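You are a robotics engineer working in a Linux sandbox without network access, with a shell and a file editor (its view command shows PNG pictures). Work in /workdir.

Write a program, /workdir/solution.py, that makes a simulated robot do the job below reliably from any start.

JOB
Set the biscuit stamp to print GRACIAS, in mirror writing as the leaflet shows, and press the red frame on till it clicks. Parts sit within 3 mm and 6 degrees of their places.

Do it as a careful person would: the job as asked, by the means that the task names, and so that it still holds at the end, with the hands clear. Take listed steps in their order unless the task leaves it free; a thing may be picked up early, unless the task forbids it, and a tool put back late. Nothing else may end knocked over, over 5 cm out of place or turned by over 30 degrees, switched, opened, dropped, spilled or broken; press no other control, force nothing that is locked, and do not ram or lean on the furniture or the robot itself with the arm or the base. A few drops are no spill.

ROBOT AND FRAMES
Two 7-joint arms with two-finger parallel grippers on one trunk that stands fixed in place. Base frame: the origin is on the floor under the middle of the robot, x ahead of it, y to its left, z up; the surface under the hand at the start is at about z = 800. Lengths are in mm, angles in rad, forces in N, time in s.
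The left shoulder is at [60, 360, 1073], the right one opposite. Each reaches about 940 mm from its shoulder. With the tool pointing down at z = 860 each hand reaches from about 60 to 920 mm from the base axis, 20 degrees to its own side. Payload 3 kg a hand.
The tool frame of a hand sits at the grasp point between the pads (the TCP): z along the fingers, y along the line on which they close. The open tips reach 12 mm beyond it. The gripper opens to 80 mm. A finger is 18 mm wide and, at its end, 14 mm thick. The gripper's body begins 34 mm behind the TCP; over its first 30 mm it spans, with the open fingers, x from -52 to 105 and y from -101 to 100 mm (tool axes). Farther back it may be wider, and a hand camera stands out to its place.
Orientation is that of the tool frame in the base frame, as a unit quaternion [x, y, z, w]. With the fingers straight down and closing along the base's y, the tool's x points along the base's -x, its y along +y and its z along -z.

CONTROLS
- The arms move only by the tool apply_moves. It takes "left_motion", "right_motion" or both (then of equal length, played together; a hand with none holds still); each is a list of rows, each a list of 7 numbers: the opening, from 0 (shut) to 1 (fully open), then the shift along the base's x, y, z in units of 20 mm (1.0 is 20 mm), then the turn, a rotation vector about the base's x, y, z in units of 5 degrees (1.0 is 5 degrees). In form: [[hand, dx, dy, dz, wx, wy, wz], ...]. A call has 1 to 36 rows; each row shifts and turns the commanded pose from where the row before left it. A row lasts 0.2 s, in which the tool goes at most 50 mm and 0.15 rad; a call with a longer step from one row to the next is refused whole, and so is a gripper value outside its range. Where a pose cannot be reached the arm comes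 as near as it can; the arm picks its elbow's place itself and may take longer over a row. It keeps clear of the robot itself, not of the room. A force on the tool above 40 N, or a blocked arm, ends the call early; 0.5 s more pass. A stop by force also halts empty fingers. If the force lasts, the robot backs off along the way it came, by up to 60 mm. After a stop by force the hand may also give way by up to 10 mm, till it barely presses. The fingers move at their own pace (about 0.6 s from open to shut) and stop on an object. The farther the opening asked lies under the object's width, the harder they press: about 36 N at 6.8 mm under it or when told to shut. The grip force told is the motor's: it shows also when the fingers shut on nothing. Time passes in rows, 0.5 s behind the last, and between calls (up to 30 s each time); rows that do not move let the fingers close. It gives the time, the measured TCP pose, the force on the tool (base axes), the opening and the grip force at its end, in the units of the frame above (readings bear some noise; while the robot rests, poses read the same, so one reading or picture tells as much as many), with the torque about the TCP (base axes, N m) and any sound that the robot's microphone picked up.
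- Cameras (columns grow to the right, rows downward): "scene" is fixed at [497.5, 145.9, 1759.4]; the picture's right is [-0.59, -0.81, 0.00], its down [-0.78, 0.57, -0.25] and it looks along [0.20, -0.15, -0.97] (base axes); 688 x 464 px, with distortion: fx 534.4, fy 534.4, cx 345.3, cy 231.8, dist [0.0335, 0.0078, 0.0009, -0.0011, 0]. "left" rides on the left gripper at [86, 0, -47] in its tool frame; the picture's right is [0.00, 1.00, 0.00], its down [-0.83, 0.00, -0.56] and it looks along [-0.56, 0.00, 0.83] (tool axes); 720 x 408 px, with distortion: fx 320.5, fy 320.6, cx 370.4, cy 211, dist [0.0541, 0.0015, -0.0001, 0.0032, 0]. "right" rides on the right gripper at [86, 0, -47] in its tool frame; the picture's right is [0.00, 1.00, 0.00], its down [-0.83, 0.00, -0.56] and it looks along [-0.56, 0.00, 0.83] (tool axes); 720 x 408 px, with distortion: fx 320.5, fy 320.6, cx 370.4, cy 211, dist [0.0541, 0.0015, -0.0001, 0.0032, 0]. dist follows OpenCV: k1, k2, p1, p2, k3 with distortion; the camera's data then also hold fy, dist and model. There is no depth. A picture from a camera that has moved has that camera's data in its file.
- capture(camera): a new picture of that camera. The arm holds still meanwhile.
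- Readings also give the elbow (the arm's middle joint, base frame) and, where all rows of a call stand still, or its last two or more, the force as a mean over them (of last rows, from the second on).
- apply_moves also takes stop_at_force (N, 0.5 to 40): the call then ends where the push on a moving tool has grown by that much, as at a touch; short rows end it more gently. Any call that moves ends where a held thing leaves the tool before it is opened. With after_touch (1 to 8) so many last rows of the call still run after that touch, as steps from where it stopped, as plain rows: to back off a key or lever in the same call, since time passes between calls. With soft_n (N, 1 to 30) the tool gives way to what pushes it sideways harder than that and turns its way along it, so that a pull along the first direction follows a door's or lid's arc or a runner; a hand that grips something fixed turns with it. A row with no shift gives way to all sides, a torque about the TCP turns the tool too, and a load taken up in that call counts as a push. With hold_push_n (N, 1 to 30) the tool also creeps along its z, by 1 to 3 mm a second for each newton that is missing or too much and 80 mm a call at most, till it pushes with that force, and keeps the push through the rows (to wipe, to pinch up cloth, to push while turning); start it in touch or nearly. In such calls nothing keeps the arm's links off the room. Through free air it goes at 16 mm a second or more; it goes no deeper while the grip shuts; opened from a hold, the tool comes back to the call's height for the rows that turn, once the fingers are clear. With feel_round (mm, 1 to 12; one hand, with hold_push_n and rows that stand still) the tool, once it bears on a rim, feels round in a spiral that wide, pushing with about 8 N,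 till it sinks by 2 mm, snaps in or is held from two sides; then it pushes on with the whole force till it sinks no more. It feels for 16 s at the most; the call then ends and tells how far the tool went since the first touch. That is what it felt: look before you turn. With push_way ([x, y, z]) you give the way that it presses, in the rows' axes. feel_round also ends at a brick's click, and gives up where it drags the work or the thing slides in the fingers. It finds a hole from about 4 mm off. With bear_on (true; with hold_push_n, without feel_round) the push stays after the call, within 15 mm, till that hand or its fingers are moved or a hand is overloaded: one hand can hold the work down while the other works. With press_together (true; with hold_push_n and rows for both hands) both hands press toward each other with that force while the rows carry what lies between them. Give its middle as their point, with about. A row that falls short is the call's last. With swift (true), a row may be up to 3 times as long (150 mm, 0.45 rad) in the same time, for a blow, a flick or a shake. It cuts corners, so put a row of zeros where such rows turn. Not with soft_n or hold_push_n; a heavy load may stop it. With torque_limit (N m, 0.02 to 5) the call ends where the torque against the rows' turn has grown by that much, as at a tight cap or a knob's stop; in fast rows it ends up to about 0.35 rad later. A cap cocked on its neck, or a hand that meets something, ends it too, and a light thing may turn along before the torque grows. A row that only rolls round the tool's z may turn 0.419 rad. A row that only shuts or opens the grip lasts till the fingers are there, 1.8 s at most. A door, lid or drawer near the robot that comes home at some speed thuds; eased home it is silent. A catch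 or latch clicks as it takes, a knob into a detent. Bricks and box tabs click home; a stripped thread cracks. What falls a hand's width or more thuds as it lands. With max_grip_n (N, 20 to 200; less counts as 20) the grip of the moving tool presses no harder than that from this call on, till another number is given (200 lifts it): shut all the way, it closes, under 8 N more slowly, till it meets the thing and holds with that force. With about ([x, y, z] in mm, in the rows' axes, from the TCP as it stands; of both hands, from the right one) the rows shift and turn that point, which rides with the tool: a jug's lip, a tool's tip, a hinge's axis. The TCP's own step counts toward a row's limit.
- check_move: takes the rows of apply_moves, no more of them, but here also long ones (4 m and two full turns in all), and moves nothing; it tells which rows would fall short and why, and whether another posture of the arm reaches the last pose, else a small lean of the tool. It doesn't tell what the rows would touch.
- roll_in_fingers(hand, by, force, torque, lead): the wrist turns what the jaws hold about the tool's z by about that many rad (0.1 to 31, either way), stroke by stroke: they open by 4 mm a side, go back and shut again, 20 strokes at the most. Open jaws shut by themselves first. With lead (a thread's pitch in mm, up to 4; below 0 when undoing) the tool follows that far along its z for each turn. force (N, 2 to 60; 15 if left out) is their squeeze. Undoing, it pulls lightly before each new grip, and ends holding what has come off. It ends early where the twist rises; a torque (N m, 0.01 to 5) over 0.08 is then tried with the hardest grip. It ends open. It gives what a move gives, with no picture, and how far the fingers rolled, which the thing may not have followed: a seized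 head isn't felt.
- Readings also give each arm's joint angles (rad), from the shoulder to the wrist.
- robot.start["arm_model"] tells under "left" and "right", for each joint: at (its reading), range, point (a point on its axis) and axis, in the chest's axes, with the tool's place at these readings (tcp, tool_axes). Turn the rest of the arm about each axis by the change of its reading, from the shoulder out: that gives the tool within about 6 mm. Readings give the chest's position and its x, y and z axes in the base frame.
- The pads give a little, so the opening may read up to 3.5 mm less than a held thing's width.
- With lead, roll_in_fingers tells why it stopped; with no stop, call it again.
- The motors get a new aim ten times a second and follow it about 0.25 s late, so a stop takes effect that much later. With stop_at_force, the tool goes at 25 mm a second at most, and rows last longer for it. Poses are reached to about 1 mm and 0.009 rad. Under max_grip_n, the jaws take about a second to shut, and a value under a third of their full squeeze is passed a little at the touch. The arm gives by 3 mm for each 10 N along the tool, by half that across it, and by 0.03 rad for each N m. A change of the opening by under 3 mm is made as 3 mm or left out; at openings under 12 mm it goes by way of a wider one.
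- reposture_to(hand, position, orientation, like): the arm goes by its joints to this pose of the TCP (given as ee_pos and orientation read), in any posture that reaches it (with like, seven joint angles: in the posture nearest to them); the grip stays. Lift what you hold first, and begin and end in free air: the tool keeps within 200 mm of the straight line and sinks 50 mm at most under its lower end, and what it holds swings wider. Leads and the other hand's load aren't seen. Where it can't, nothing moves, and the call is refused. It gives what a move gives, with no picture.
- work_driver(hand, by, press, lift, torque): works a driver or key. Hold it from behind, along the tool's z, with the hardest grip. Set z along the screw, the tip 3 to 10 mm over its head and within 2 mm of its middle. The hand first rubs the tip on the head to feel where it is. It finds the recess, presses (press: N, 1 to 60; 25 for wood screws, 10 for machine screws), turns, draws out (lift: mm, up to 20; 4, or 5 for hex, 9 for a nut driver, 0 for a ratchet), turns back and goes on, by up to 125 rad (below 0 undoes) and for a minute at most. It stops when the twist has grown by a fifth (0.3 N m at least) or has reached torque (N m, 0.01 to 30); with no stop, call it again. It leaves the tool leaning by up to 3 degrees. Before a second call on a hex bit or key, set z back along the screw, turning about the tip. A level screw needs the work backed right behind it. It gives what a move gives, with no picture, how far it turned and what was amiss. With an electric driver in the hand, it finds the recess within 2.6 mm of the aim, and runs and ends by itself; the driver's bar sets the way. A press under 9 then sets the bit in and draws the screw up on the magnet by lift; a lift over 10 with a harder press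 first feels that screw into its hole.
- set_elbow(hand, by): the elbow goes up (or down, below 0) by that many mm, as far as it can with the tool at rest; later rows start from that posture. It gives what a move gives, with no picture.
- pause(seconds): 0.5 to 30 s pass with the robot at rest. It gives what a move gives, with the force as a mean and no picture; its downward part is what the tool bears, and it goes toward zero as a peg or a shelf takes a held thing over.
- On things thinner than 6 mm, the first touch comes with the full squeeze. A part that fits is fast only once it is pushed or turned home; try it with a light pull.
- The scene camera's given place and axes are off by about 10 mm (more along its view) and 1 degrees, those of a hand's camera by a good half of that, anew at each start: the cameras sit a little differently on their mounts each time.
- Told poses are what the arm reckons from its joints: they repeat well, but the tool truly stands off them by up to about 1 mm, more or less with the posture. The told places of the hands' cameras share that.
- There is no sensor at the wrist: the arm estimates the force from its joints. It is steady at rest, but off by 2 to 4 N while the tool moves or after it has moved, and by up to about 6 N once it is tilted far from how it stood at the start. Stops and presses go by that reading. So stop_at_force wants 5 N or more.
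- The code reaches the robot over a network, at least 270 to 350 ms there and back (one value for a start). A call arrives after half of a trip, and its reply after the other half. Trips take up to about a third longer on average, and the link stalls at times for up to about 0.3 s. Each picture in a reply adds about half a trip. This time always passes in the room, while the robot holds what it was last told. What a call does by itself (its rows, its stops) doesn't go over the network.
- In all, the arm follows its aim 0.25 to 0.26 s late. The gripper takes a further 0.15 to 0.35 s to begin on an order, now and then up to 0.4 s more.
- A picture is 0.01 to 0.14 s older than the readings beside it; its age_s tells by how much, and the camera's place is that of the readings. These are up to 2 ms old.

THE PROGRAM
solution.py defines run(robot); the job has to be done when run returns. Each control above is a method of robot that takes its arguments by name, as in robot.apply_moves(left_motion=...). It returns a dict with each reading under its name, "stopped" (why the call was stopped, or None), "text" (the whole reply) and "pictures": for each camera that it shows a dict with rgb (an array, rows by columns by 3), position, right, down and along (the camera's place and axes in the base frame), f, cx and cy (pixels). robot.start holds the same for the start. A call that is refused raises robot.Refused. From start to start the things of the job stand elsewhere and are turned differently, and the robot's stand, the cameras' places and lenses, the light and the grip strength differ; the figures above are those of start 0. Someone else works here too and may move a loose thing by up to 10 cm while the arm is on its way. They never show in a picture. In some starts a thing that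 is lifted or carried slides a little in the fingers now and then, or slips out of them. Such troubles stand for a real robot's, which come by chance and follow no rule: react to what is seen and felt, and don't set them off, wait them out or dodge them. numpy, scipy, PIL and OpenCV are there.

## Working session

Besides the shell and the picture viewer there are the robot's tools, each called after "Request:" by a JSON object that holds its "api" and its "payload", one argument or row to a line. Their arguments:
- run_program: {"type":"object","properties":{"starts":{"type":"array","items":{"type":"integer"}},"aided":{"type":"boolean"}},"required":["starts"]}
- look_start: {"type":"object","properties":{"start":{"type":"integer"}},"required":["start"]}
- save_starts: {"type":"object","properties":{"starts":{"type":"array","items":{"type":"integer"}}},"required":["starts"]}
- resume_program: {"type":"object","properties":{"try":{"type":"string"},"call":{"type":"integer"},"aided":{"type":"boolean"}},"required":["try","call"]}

Start 0 reads:
clock: 0.0
left_ee_pos: [582.4, 274.2, 1075.5]
left_orientation: [0.0, 1.0, 0.0, 0.0]
left_force: [0.0, 0.0, 0.0]
left_moment: [0.0, 0.0, 0.0]
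left_width: 80.2
left_grip_force: 0.0
left_joint angles: [0.115, -0.056, 0.047, 2.124, 0.003, 1.073, 0.161]
left_elbow: [123.1, 349.1, 1393.1]
right_ee_pos: [637.2, -241.8, 1144.3]
right_orientation: [0.0, 1.0, 0.0, 0.0]
right_force: [0.0, 0.0, 0.0]
right_moment: [0.0, 0.0, 0.0]
right_width: 80.2
right_grip_force: 0.0
right_joint angles: [0.12, 0.087, 0.084, 1.77, -0.007, 1.285, 0.206]
right_elbow: [168.0, -340.3, 1380.8]
chest position: [0.1, 0.1, 1072.9]
chest axes: [[1.0, 0.0004, 0.0], [-0.0004, 1.0, 0.0], [0.0, 0.0, 1.0]]
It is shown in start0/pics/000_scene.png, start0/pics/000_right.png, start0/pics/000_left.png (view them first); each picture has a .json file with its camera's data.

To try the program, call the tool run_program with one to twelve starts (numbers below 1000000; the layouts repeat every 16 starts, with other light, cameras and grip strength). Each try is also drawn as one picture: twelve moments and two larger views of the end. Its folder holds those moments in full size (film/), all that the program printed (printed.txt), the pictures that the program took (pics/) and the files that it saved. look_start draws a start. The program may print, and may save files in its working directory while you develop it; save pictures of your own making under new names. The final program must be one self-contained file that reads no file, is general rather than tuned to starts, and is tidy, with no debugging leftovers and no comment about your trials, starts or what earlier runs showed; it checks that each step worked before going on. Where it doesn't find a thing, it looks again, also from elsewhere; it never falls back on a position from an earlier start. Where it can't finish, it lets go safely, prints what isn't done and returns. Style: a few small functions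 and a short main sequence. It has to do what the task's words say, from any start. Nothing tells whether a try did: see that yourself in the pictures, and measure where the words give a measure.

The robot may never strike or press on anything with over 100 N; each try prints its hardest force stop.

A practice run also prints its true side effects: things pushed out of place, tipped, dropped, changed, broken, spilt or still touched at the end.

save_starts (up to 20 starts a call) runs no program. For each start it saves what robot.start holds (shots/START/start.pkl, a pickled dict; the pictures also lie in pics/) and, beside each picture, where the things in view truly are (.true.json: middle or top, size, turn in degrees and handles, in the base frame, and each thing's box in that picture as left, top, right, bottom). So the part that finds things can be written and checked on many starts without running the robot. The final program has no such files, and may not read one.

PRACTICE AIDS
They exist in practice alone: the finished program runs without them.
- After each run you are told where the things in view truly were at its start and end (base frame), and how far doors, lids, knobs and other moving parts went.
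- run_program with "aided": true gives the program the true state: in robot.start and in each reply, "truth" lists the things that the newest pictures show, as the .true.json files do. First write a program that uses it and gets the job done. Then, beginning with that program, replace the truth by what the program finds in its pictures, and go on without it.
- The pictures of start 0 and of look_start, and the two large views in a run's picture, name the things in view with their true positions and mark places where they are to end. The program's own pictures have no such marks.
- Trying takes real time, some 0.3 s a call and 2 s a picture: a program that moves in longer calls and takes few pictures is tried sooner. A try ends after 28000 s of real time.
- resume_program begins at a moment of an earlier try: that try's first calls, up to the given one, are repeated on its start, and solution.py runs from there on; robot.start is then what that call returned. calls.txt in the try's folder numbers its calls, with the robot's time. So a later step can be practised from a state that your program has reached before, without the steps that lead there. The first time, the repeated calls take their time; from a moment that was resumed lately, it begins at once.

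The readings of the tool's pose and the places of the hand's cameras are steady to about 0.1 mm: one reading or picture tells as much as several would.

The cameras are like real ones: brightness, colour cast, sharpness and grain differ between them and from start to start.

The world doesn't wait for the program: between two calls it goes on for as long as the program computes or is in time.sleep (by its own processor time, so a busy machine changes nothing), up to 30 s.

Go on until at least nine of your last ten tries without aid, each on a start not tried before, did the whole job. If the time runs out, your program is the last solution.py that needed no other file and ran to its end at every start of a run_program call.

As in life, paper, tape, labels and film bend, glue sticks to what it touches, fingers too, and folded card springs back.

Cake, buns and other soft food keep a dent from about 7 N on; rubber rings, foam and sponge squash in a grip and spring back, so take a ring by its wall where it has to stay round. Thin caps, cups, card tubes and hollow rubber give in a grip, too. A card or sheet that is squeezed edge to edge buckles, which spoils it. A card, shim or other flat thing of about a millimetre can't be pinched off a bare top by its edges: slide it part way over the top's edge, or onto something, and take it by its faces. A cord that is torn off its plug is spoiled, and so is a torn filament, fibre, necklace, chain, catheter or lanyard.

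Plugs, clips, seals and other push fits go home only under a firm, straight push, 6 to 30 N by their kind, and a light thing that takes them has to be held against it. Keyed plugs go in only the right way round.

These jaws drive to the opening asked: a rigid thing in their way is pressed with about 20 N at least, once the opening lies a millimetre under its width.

```bash
cd /workdir; ls -laR . | head -50; cat start0/pics/*.json; nproc; python3 -V
```

```text
.:
total 16
drwxr-xr-x  4 agent agent 4096 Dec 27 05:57 .
drwxr-xr-x 22 root  root  4096 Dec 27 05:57 ..
drwxr-xr-x  2 agent agent 4096 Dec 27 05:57 pics
drwxr-xr-x  3 agent agent 4096 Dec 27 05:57 start0

./pics:
total 8
drwxr-xr-x 2 agent agent 4096 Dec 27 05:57 .
drwxr-xr-x 4 agent agent 4096 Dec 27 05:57 ..

./start0:
total 12
drwxr-xr-x 3 agent agent 4096 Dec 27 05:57 .
drwxr-xr-x 4 agent agent 4096 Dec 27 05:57 ..
drwxr-xr-x 2 agent agent 4096 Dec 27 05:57 pics

./start0/pics:
total 1440
drwxr-xr-x 2 agent agent   4096 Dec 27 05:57 .
drwxr-xr-x 3 agent agent   4096 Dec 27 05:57 ..
-rw-r--r-- 1 agent agent    273 Jan  1  1970 000_left.json
-rw-r--r-- 1 agent agent 430309 Jan  1  1970 000_left.png
-rw-r--r-- 1 agent agent    274 Jan  1  1970 000_right.json
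-rw-r--r-- 1 agent agent 471241 Jan  1  1970 000_right.png
-rw-r--r-- 1 agent agent    275 Jan  1  1970 000_scene.json
-rw-r--r-- 1 agent agent 543732 Jan  1  1970 000_scene.png
{"position": [496.0, 274.5, 1122.4], "right": [-0.0004, 1.0, -0.0013], "down": [0.8269, 0.0011, 0.5624], "along": [0.5624, -0.0009, -0.8269], "f": 320.5, "cx": 370.4, "cy": 211.0, "fy": 320.6, "dist": [0.0541, 0.0015, -0.0001, 0.0032, 0], "model": "radial", "age_s": 0.049}{"position": [553.1, -242.1, 1192.1], "right": [-0.0001, 1.0, -0.0008], "down": [0.8275, 0.0006, 0.5614], "along": [0.5614, -0.0005, -0.8275], "f": 320.5, "cx": 370.4, "cy": 211.0, "fy": 320.6, "dist": [0.0541, 0.0015, -0.0001, 0.0032, 0], "model": "radial", "age_s": 0.047}{"position": [497.5, 145.9, 1759.4], "right": [-0.5932, -0.8051, 0.0], "down": [-0.7802, 0.5748, -0.2468], "along": [0.1987, -0.1464, -0.9691], "f": 534.4, "cx": 345.3, "cy": 231.8, "fy": 534.4, "dist": [0.0335, 0.0078, 0.0009, -0.0011, 0], "model": "radial", "age_s": 0.037}2
Python 3.13.15
```

View /workdir/start0/pics/000_scene.png

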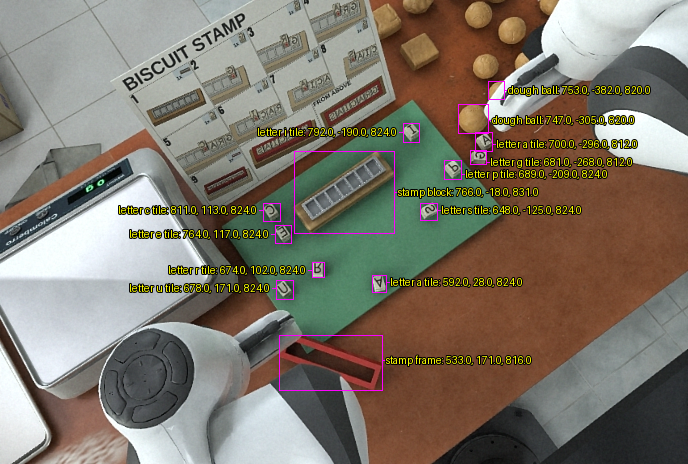

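View /workdir/start0/pics/000_right.png

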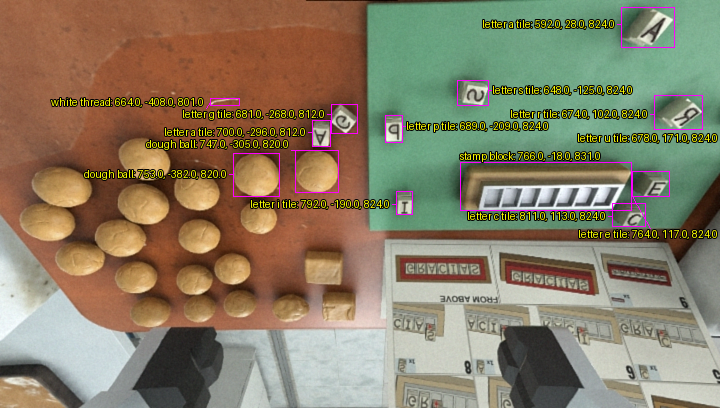

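View /workdir/start0/pics/000_left.png

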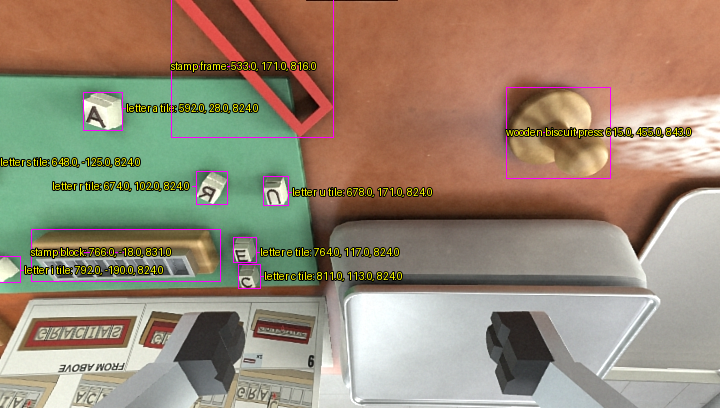

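Request:
{"api": "save_starts", "payload": {
  "starts": [0,1,2,3,4,5,6,7,8,9,10,11,12,13,14,15]
}}

```text
shots/0: start.pkl, pics/000_scene.true.json, pics/000_right.true.json, pics/000_left.true.json
shots/1: start.pkl, pics/000_scene.true.json, pics/000_right.true.json, pics/000_left.true.json
shots/2: start.pkl, pics/000_scene.true.json, pics/000_right.true.json, pics/000_left.true.json
shots/3: start.pkl, pics/000_scene.true.json, pics/000_right.true.json, pics/000_left.true.json
shots/4: start.pkl, pics/000_scene.true.json, pics/000_right.true.json, pics/000_left.true.json
shots/5: start.pkl, pics/000_scene.true.json, pics/000_right.true.json, pics/000_left.true.json
shots/6: start.pkl, pics/000_scene.true.json, pics/000_right.true.json, pics/000_left.true.json
shots/7: start.pkl, pics/000_scene.true.json, pics/000_right.true.json, pics/000_left.true.json
shots/8: start.pkl, pics/000_scene.true.json, pics/000_right.true.json, pics/000_left.true.json
shots/9: start.pkl, pics/000_scene.true.json, pics/000_right.true.json, pics/000_left.true.json
shots/10: start.pkl, pics/000_scene.true.json, pics/000_right.true.json, pics/000_left.true.json
shots/11: start.pkl, pics/000_scene.true.json, pics/000_right.true.json, pics/000_left.true.json
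shots/12: start.pkl, pics/000_scene.true.json, pics/000_right.true.json, pics/000_left.true.json
shots/13: start.pkl, pics/000_scene.true.json, pics/000_right.true.json, pics/000_left.true.json
shots/14: start.pkl, pics/000_scene.true.json, pics/000_right.true.json, pics/000_left.true.json
shots/15: start.pkl, pics/000_scene.true.json, pics/000_right.true.json, pics/000_left.true.json
```

```bash
cd /workdir; ls -R shots/0; cat shots/0/pics/000_scene.true.json; echo; python3 -c "
import pickle
d=pickle.load(open('shots/0/start.pkl','rb'))
for k,v in d.items():
    if k=='pictures':
        for c,p in v.items(): print(c,{a:(b if a!='rgb' else b.shape) for a,b in p.items()})
    else: print(k,repr(v))
"
```

```text
shots/0:
pics
start.pkl

shots/0/pics:
000_left.json
000_left.png
000_left.true.json
000_right.json
000_right.png
000_right.true.json
000_scene.json
000_scene.png
000_scene.true.json
{"time_s": 0.0, "things": [{"name": "stamp block", "centre": [766.0, -18.0, 831.0], "size": [190.0, 56.0, 39.0], "yaw": -89.0, "tilt": 0, "foot_top_z": [812.0, 851.0], "box": [294, 151, 394, 233]}, {"name": "letter g tile", "centre": [681.0, -268.0, 812.0], "size": [18.0, 26.0, 24.0], "yaw": -39.0, "tilt": 0, "foot_top_z": [800.0, 823.0], "box": [470, 150, 486, 164]}, {"name": "letter r tile", "centre": [674.0, 102.0, 824.0], "size": [18.0, 26.0, 24.0], "yaw": 56.0, "tilt": 0, "foot_top_z": [812.0, 835.0], "box": [312, 262, 324, 277]}, {"name": "letter a tile", "centre": [700.0, -296.0, 812.0], "size": [18.0, 26.0, 24.0], "yaw": -95.0, "tilt": 0, "foot_top_z": [800.0, 823.0], "box": [475, 132, 492, 151]}, {"name": "letter c tile", "centre": [811.0, 113.0, 824.0], "size": [18.0, 26.0, 24.0], "yaw": -89.0, "tilt": 0, "foot_top_z": [812.0, 835.0], "box": [263, 203, 280, 221]}, {"name":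 "letter i tile", "centre": [792.0, -190.0, 824.0], "size": [18.0, 26.0, 24.0], "yaw": -89.0, "tilt": 0, "foot_top_z": [812.0, 835.0], "box": [403, 123, 419, 142]}, {"name": "letter a tile", "centre": [592.0, 28.0, 824.0], "size": [18.0, 26.0, 24.0], "yaw": 69.0, "tilt": 0, "foot_top_z": [812.0, 835.0], "box": [372, 275, 386, 292]}, {"name": "letter s tile", "centre": [648.0, -125.0, 824.0], "size": [18.0, 26.0, 24.0], "yaw": -7.0, "tilt": 0, "foot_top_z": [812.0, 835.0], "box": [420, 203, 437, 220]}, {"name": "stamp frame", "centre": [533.0, 171.0, 816.0], "size": [171.0, 44.0, 20.0], "yaw": 37.0, "tilt": 17, "foot_top_z": [800.0, 831.0], "box": [279, 335, 382, 390]}, {"name": "letter u tile", "centre": [678.0, 171.0, 824.0], "size": [18.0, 26.0, 24.0], "yaw": -87.0, "tilt": 0, "foot_top_z": [812.0, 835.0], "box": [276, 280, 293, 299]}, {"name": "wooden biscuit press", "centre": [615.0, 455.0, 843.0], "size": [76.0, 76.0, 87.0], "yaw": 90.0, "tilt": 0, "foot_top_z": [800.0, 887.0]}, {"name": "letter p tile", "centre": [689.0, -209.0, 824.0], "size": [18.0, 26.0, 24.0], "yaw": 93.0, "tilt": 0, "foot_top_z": [812.0, 835.0], "box": [444, 160, 461, 179]}, {"name": "letter e tile", "centre": [764.0, 117.0, 824.0], "size": [18.0, 26.0, 24.0], "yaw": -91.0, "tilt": 0, "foot_top_z": [812.0, 835.0], "box": [275, 225, 291, 243]}, {"name": "dough ball", "centre": [747.0, -305.0, 820.0], "corners": [[726.0, -321.0, 815.0], [759.0, -329.0, 820.0], [772.0, -294.0, 820.0], [737.0, -280.0, 820.0]], "top_z": 840.0, "box": [458, 104, 488, 133]}, {"name": "dough ball", "centre": [753.0, -382.0, 820.0], "corners": [[725.0, -379.0, 816.0], [750.0, -409.0, 816.0], [782.0, -380.0, 821.0], [751.0, -355.0, 821.0]], "top_z": 841.0, "box": [488, 81, 504, 99]}, {"name": "white thread", "centre": [664.0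, -408.0, 801.0], "corners": [[663.0, -391.0, 801.0], [669.0, -424.0, 801.0], [669.0, -424.0, 801.0], [663.0, -391.0, 801.0]], "top_z": 801.0}]}
stopped None
text 'clock: 0.0\nleft_ee_pos: [582.4, 274.2, 1075.5]\nleft_orientation: [0.0, 1.0, 0.0, 0.0]\nleft_force: [0.0, 0.0, 0.0]\nleft_moment: [0.0, 0.0, 0.0]\nleft_width: 80.2\nleft_grip_force: 0.0\nleft_joint angles: [0.115, -0.056, 0.047, 2.124, 0.003, 1.073, 0.161]\nleft_elbow: [123.1, 349.1, 1393.1]\nright_ee_pos: [637.2, -241.8, 1144.3]\nright_orientation: [0.0, 1.0, 0.0, 0.0]\nright_force: [0.0, 0.0, 0.0]\nright_moment: [0.0, 0.0, 0.0]\nright_width: 80.2\nright_grip_force: 0.0\nright_joint angles: [0.12, 0.087, 0.084, 1.77, -0.007, 1.285, 0.206]\nright_elbow: [168.0, -340.3, 1380.8]\nchest position: [0.1, 0.1, 1072.9]\nchest axes: [[1.0, 0.0004, 0.0], [-0.0004, 1.0, 0.0], [0.0, 0.0, 1.0]]'
clock 0.0
left_ee_pos [582.4, 274.2, 1075.5]
left_orientation [0.0, 1.0, 0.0, 0.0]
left_force [0.0, 0.0, 0.0]
left_moment [0.0, 0.0, 0.0]
left_width 80.2
left_grip_force 0.0
left_joint angles [0.115, -0.056, 0.047, 2.124, 0.003, 1.073, 0.161]
left_elbow [123.1, 349.1, 1393.1]
right_ee_pos [637.2, -241.8, 1144.3]
right_orientation [0.0, 1.0, 0.0, 0.0]
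right_force [0.0, 0.0, 0.0]
right_moment [0.0, 0.0, 0.0]
right_width 80.2
right_grip_force 0.0
right_joint angles [0.12, 0.087, 0.084, 1.77, -0.007, 1.285, 0.206]
right_elbow [168.0, -340.3, 1380.8]
chest position [0.1, 0.1, 1072.9]
chest axes [[1.0, 0.0004, 0.0], [-0.0004, 1.0, 0.0], [0.0, 0.0, 1.0]]
scene {'position': array([ 497.5,  145.9, 1759.4]), 'right': array([-0.5932, -0.8051,  0.    ]), 'down': array([-0.7802,  0.5748, -0.2468]), 'along': array([ 0.1987, -0.1464, -0.9691]), 'f': 534.4, 'cx': 345.3, 'cy': 231.8, 'fy': 534.4, 'dist': array([ 0.0335,  0.0078,  0.0009, -0.0011,  0.    ]), 'model': 'radial', 'age_s': 0.037, 'rgb': (464, 688, 3)}
right {'position': array([ 553.1, -242.1, 1192.1]), 'right': array([-1.e-04,  1.e+00, -8.e-04]), 'down': array([8.275e-01, 6.000e-04, 5.614e-01]), 'along': array([ 5.614e-01, -5.000e-04, -8.275e-01]), 'f': 320.5, 'cx': 370.4, 'cy': 211.0, 'fy': 320.6, 'dist': array([ 0.0541,  0.0015, -0.0001,  0.0032,  0.    ]), 'model': 'radial', 'age_s': 0.047, 'rgb': (408, 720, 3)}
left {'position': array([ 496. ,  274.5, 1122.4]), 'right': array([-4.0e-04,  1.0e+00, -1.3e-03]), 'down': array([0.8269, 0.0011, 0.5624]), 'along': array([ 0.5624, -0.0009, -0.8269]), 'f': 320.5, 'cx': 370.4, 'cy': 211.0, 'fy': 320.6, 'dist': array([ 0.0541,  0.0015, -0.0001,  0.0032,  0.    ]), 'model': 'radial', 'age_s': 0.049, 'rgb': (408, 720, 3)}
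arm_model {'left': {'at': [0.11484, -0.05672, 0.04747, 2.12476, 0.00349, 1.07285, 0.16092], 'range': [[-2.86234, 2.86234], [-1.72788, 1.72788], [-2.86234, 2.86234], [0.10472, 3.03687], [-2.86234, 2.86234], [-0.57596, 3.12414], [-3.64774, 2.07694]], 'point': [[60.0, 360.0, 0.0], [60.0, 360.0, 0.0], [42.2, 362.1, 315.5], [123.5, 348.7, 320.2], [495.4, 288.2, 209.5], [495.4, 288.2, 209.5], [582.4, 274.1, 102.5]], 'axis': [[0.0, 0.0, -1.0], [0.1146, 0.9934, 0.0], [0.0563, -0.0065, -0.9984], [0.1614, 0.9869, 0.0027], [-0.8675, 0.1406, 0.4771], [0.1598, 0.9871, -0.0003], [-0.0005, 0.0004, 1.0]], 'slides': [False, False, False, False, False, False, False], 'tcp': [582.4, 274.0, 2.5], 'tool_axes': [[-1.0, -0.0004, -0.0005], [-0.0004, 1.0, -0.0004], [0.0005, -0.0004, -1.0]]}, 'right': {'at': [0.12095, 0.08709, 0.08412, 1.77064, -0.00733, 1.28474, 0.20665], 'range': [[-2.86234, 2.86234], [-1.72788, 1.72788], [-2.86234, 2.86234], [0.10472, 3.03687], [-2.86234, 2.86234], [-0.57596, 3.12414], [-3.64774, 2.07694]], 'point': [[60.0, -360.0, 0.0], [60.0, -360.0, 0.0], [87.3, -356.7, 314.8], [167.8, -339.9, 307.6], [551.2, -260.1, 278.2], [551.2, -260.1, 278.2], [637.2, -242.0, 171.2]], 'axis': [[0.0, 0.0, 1.0], [-0.1206, 0.9927, 0.0], [0.0864, 0.0105, 0.9962], [-0.2033, 0.9791, 0.0073], [0.9388, 0.197, -0.2827], [-0.2053, 0.9787, 0.0002], [-0.0007, 0.0001, -1.0]], 'slides': [False, False, False, False, False, False, False], 'tcp': [637.2, -242.0, 71.2], 'tool_axes': [[-1.0, -0.0001, 0.0007], [-0.0001, 1.0, 0.0001], [-0.0007, 0.0001, -1.0]]}}
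```

```bash
cd /workdir; cat > tools.py <<'E'
import pickle, json, numpy as np, cv2
from PIL import Image
def load(s): return pickle.load(open(f'shots/{s}/start.pkl','rb'))
def truth(s):
    T={}
    out=[]
    for c in ['scene','left','right']:
        for t in json.load(open(f'shots/{s}/pics/000_{c}.true.json'))['things']:
            k=(t['name'],tuple(t['centre']))
            if k not in T: T[k]=t; out.append(t)
    return out
def montage(ims,cols,name,scale=1):
    h=max(i.shape[0] for i in ims); w=max(i.shape[1] for i in ims)
    rows=(len(ims)+cols-1)//cols
    M=np.zeros((rows*h,cols*w,3),np.uint8)
    for k,i in enumerate(ims):
        if i.ndim==2: i=np.dstack([i]*3)
        M[(k//cols)*h:(k//cols)*h+i.shape[0],(k%cols)*w:(k%cols)*w+i.shape[1]]=i
    if scale!=1: M=cv2.resize(M,None,fx=scale,fy=scale,interpolation=cv2.INTER_CUBIC)
    Image.fromarray(M).save(name)
E
mkdir -p v; python3 -c "
from tools import *
montage([load(s)['scene' ]['rgb'] if 'scene' in load(s) else load(s)['pictures']['scene']['rgb'] for s in range(0,6)],2,'v/a.png')
montage([load(s)['scene']['rgb'] for s in range(6,12)],2,'v/b.png')
montage([load(s)['scene']['rgb'] for s in range(12,16)],2,'v/c.png')
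print(load(0).keys())
for s in range(16):
    print('---',s, load(s)['scene']['position'], load(s)['left_ee_pos'], load(s)['right_ee_pos'])
    for t in truth(s):
        if 'letter' in t['name'] or 'stamp' in t['name']: print('  ',t['name'].replace('letter ','').replace(' tile',''),[int(x) for x in t['centre']],t.get('yaw'),t.get('tilt'), t['size'] if 'stamp' in t['name'] else '', end=';')
    print()
"
```

```text
Traceback (most recent call last):
  File "<string>", line 4, in <module>
    montage([load(s)['scene']['rgb'] for s in range(6,12)],2,'v/b.png')
             ~~~~~~~^^^^^^^^^
KeyError: 'scene'
```

View /workdir/v/a.png

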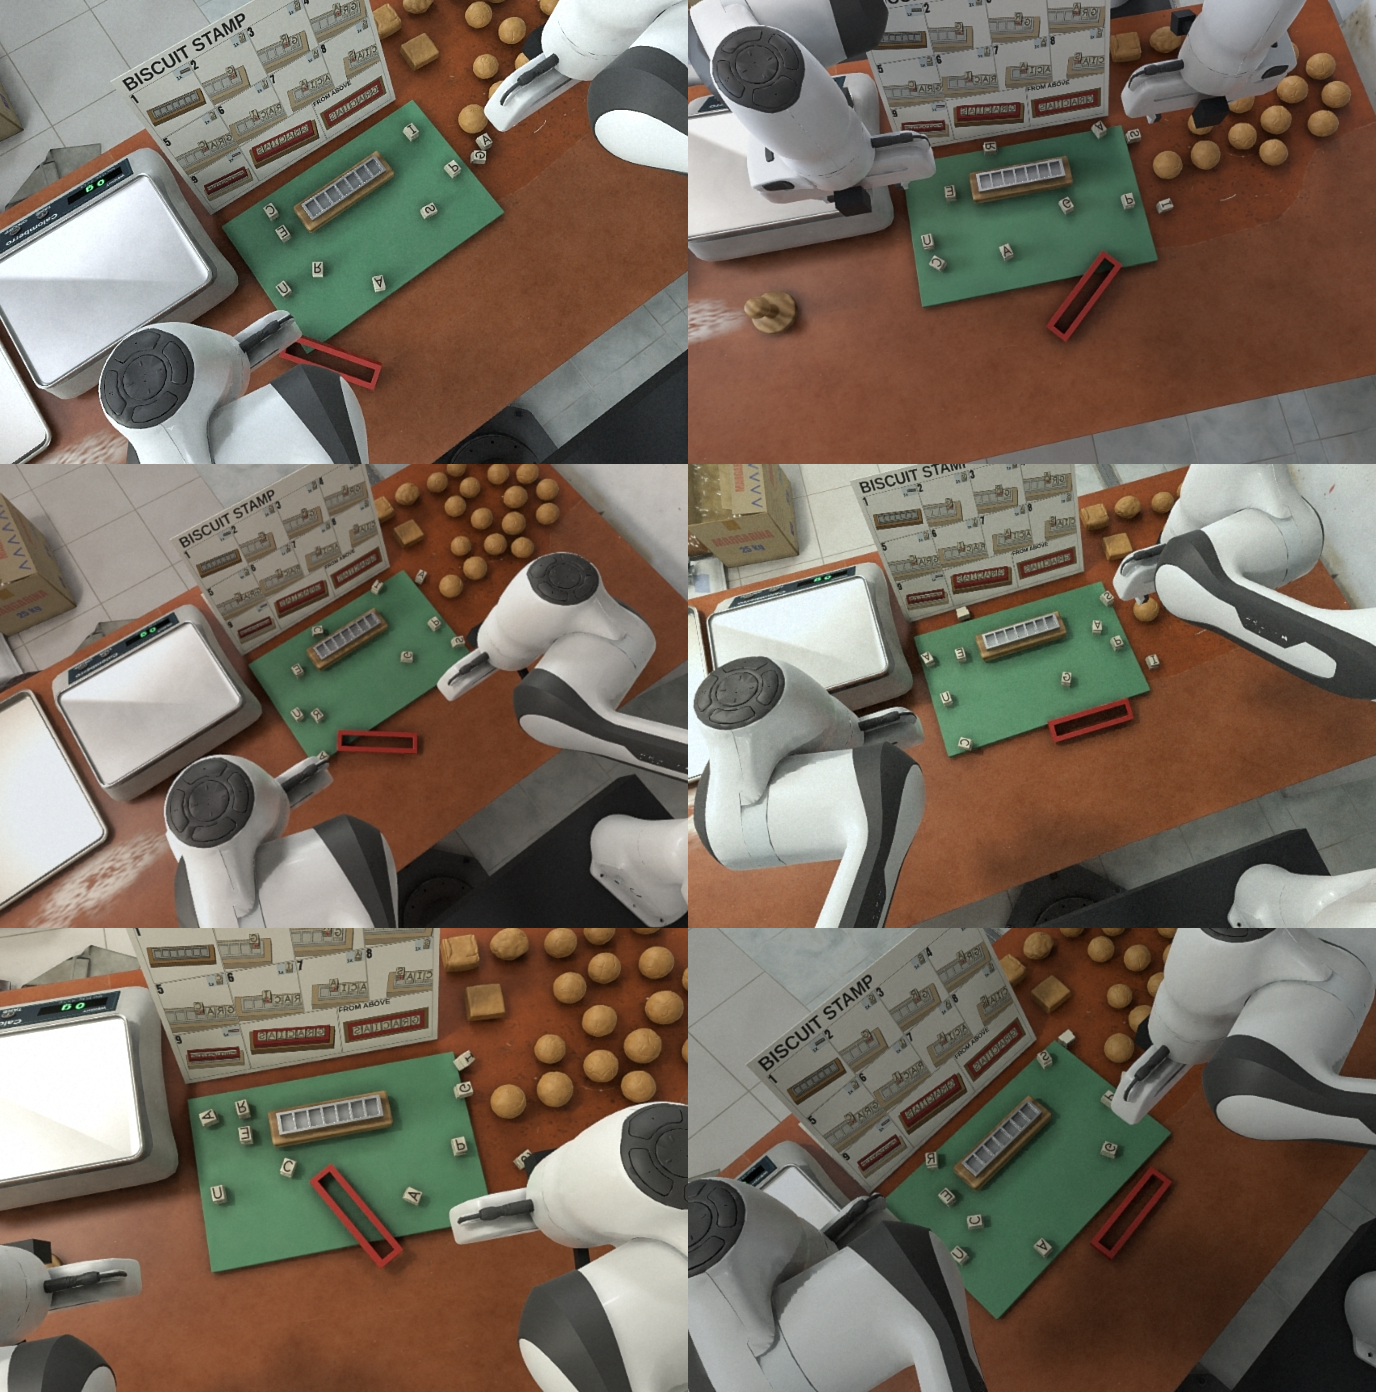

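View /workdir/v/b.png

```text
The path /workdir/v/b.png does not exist. Please provide a valid path.
```

View /workdir/v/c.png

```text
The path /workdir/v/c.png does not exist. Please provide a valid path.
```

```bash
cd /workdir; python3 -c "
from tools import *
P=lambda s,c: load(s)['pictures'][c]
montage([P(s,'scene')['rgb'] for s in range(6,12)],2,'v/b.png')
montage([P(s,'scene')['rgb'] for s in range(12,16)],2,'v/c.png')
print(load(0).keys())
for s in range(16):
    print('---',s, P(s,'scene')['position'], load(s)['left_ee_pos'], load(s)['right_ee_pos'])
    for t in truth(s):
        if 'letter' in t['name'] or 'stamp' in t['name']: print(' ',t['name'].replace('letter ','').replace(' tile','').replace('stamp ',''),*[int(x) for x in t['centre']],int(t.get('yaw')),('TILT%d'%t['tilt'] if t['tilt'] else ''), end=';')
    print()
"
```

```text
dict_keys(['stopped', 'text', 'clock', 'left_ee_pos', 'left_orientation', 'left_force', 'left_moment', 'left_width', 'left_grip_force', 'left_joint angles', 'left_elbow', 'right_ee_pos', 'right_orientation', 'right_force', 'right_moment', 'right_width', 'right_grip_force', 'right_joint angles', 'right_elbow', 'chest position', 'chest axes', 'pictures', 'arm_model'])
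--- 0 [ 497.5  145.9 1759.4] [582.4, 274.2, 1075.5] [637.2, -241.8, 1144.3]
  block 766 -18 831 -89 ;  g 681 -268 812 -39 ;  r 674 102 824 56 ;  a 700 -296 812 -95 ;  c 811 113 824 -89 ;  i 792 -190 824 -89 ;  a 592 28 824 69 ;  s 648 -125 824 -7 ;  frame 533 171 816 37 TILT17;  u 678 171 824 -87 ;  p 689 -209 824 93 ;  e 764 117 824 -91 ;
--- 1 [ 881.2   15.9 1743.2] [568.8, 303.7, 1086.0] [601.7, -153.7, 1091.3]
  block 530 70 831 90 ;  g 596 144 824 -72 ;  r 455 25 824 174 ;  a 456 241 824 -69 ;  c 659 -109 824 139 ;  i 630 330 812 10 ;  a 662 17 824 103 ;  s 478 307 812 -177 ;  frame 768 139 818 131 TILT6;  p 610 260 824 -88 ;  u 615 -120 824 93 ;  e 530 -65 824 89 ;
--- 2 [ 416.6  122.4 1787.6] [499.4, 201.3, 1150.8] [506.9, -213.4, 1083.4]
  block 770 -120 831 -90 ;  g 659 -208 824 142 ;  r 659 35 824 -84 ;  a 811 -364 812 -154 ;  c 825 -75 824 -23 ;  i 842 -255 824 23 ;  a 575 77 824 14 ;  s 623 -327 824 -22 ;  frame 538 -39 818 55 TILT7;  p 690 -310 824 92 ;  u 685 70 824 -87 ;  e 770 15 824 -91 ;
--- 3 [ 286.2   65.8 1731.2] [484.4, 242.5, 1092.6] [599.9, -283.2, 1087.8]
  block 720 -70 831 -90 ;  g 597 -128 824 -117 ;  r 823 33 809 -25 TILT90;  a 689 -233 824 71 ;  c 532 110 824 -32 ;  i 579 -320 812 88 ;  a 733 133 824 103 ;  s 748 -281 824 -73 ;  frame 499 -145 816 88 TILT18;  p 640 -260 824 92 ;  u 635 120 824 -87 ;
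--- 4 [ 440.4    3.7 1769.5] [505.9, 306.8, 1080.2] [492.4, -207.7, 1109.6]
  block 720 -20 831 -90 ;  g 728 -238 824 -176 ;  r 763 113 824 95 ;  a 576 -122 824 -36 ;  c 656 58 824 60 ;  i 779 -253 818 27 TILT33;  a 758 168 824 13 ;  s 602 -309 812 27 ;  frame 563 -30 822 29 ;  u 635 170 824 -87 ;  p 640 -210 824 92 ;  e 720 115 824 -91 ;
--- 5 [ 406.7  135.  1795.4] [625.4, 210.6, 1143.1] [529.2, -243.7, 1127.4]
  block 720 -120 831 -90 ;  g 577 -236 824 112 ;  r 787 -13 824 -129 ;  a 647 -366 812 -145 ;  c 655 13 824 142 ;  i 783 -357 809 -37 TILT90;  a 544 -32 824 89 ;  s 781 -291 824 -104 ;  frame 478 -179 810 94 ;  p 640 -310 824 92 ;  u 635 70 824 -87 ;  e 720 15 824 -91 ;
--- 6 [ 994.1   41.7 1777.1] [493.0, 284.6, 1067.8] [640.8, -231.7, 1138.8]
  block 530 70 831 90 ;  g 495 254 824 -1 ;  r 475 -13 824 153 ;  a 627 326 812 -113 ;  c 723 -91 824 -53 ;  i 676 337 812 -5 ;  a 495 -141 824 77 ;  s 476 320 809 -146 TILT90;  frame 758 197 810 87 ;  p 610 260 824 -88 ;  leaflet 325 60 933 90 ;  u 615 -120 824 93 ;
--- 7 [ 941.1 -212.7 1764.3] [470.1, 222.3, 1156.9] [491.3, -244.0, 1081.5]
  block 630 70 831 90 ;  g 729 344 812 -104 ;  r 718 -71 824 -175 ;  a 536 198 809 155 TILT90;  c 571 -123 824 171 ;  i 724 223 824 -110 ;  a 774 -135 824 171 ;  s 768 242 824 94 ;  frame 866 -12 818 14 TILT6;  leaflet 422 56 933 89 ;  e 630 -65 824 89 ;  u 715 -120 824 93 ;
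--- 8 [ 437.6  -18.8 1762.1] [632.9, 200.8, 1133.0] [589.1, -289.8, 1133.3]
  block 720 -120 831 -90 ;  g 622 -238 824 61 ;  r 606 -92 824 -36 ;  a 656 -367 809 143 TILT90;  c 769 1 824 77 ;  i 815 -280 813 97 TILT90;  a 677 55 824 -2 ;  s 609 -179 824 -3 ;  frame 487 -10 817 -65 TILT8;  p 640 -310 824 92 ;  u 635 70 824 -87 ;  e 720 15 824 -91 ;
--- 9 [ 431.3  110.3 1753.5] [609.7, 284.0, 1131.6] [632.4, -275.2, 1152.4]
  block 770 -70 831 -90 ;  g 630 -338 812 71 ;  r 623 -26 824 32 ;  a 680 -321 812 146 ;  c 803 113 824 -28 ;  i 797 -260 824 -172 ;  a 816 64 824 135 ;  s 686 -141 824 -2 ;  frame 557 -7 817 90 TILT22;  p 690 -260 824 92 ;  u 685 120 824 -87 ;
--- 10 [ 433.6  -54.4 1782.3] [596.2, 187.0, 1075.1] [487.3, -328.2, 1098.7]
  block 501 -108 830 163 TILT6;  g 743 -305 824 -54 ;  r 590 78 824 -136 ;  a 694 -355 816 -1 TILT33;  c 665 27 824 -37 ;  i 702 -311 824 -175 ;  a 629 -13 824 94 ;  s 582 -380 812 -77 ;  frame 518 -251 822 43 TILT9;  u 635 70 824 -87 ;  p 640 -310 824 92 ;  e 720 15 824 -91 ;
--- 11 [ 842.8   21.1 1784.9] [502.0, 276.6, 1119.5] [524.4, -244.8, 1106.6]
  block 728 105 831 -82 ;  g 597 322 813 133 TILT90;  r 502 11 824 15 ;  a 494 219 824 -63 ;  c 451 -88 824 177 ;  i 622 345 812 -40 ;  a 595 -29 824 170 ;  s 533 112 824 -13 ;  frame 650 70 822 90 ;  p 610 260 824 -88 ;  u 615 -120 824 93 ;  e 530 -65 824 89 ;
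--- 12 [ 906.1   83.9 1769. ] [564.8, 227.5, 1083.8] [487.0, -182.7, 1111.8]
  block 526 62 831 76 ;  g 653 355 812 10 ;  r 714 50 824 9 ;  a 491 217 824 -42 ;  c 667 -121 824 126 ;  i 653 196 824 -180 ;  a 462 -138 824 119 ;  s 649 314 812 70 ;  frame 761 142 819 31 TILT6;  p 610 260 824 -88 ;  e 530 -65 824 89 ;  u 615 -120 824 93 ;
--- 13 [ 882.9  -18.2 1822.3] [472.8, 217.2, 1161.6] [584.1, -312.1, 1146.0]
  block 813 38 819 -90 ;  g 603 177 824 -23 ;  r 733 -158 824 163 ;  a 658 96 824 62 ;  c 776 -154 824 -55 ;  i 648 261 812 28 ;  a 485 -146 809 105 TILT90;  s 544 197 824 60 ;  frame 807 252 810 -93 ;  leaflet 375 10 933 90 ;  u 665 -170 824 92 ;  e 580 -115 824 89 ;
--- 14 [ 398.5  -28.  1755.5] [587.6, 211.5, 1151.7] [479.1, -267.9, 1120.0]
  block 624 -41 831 102 ;  g 899 -175 824 152 ;  r 891 94 824 -80 ;  a 757 -115 824 -7 ;  c 729 64 824 -115 ;  i 719 -101 824 -91 ;  a 721 127 824 -109 ;  s 847 -261 812 -150 ;  frame 605 -253 817 -178 TILT12;  u 735 170 824 -87 ;  p 740 -210 824 92 ;  e 820 115 824 -91 ;
--- 15 [ 385.    45.3 1783.1] [574.1, 250.5, 1107.9] [537.7, -191.6, 1152.8]
  block 712 -27 831 -91 ;  g 682 -167 824 -83 ;  r 604 124 824 142 ;  a 648 -117 824 25 ;  c 789 7 824 -53 ;  i 742 -246 824 -9 ;  a 522 97 824 -39 ;  s 763 -167 824 -125 ;  frame 508 -132 821 -112 TILT13;  u 631 165 824 -89 ;  p 628 -215 824 91 ;  e 715 108 824 -92 ;
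```

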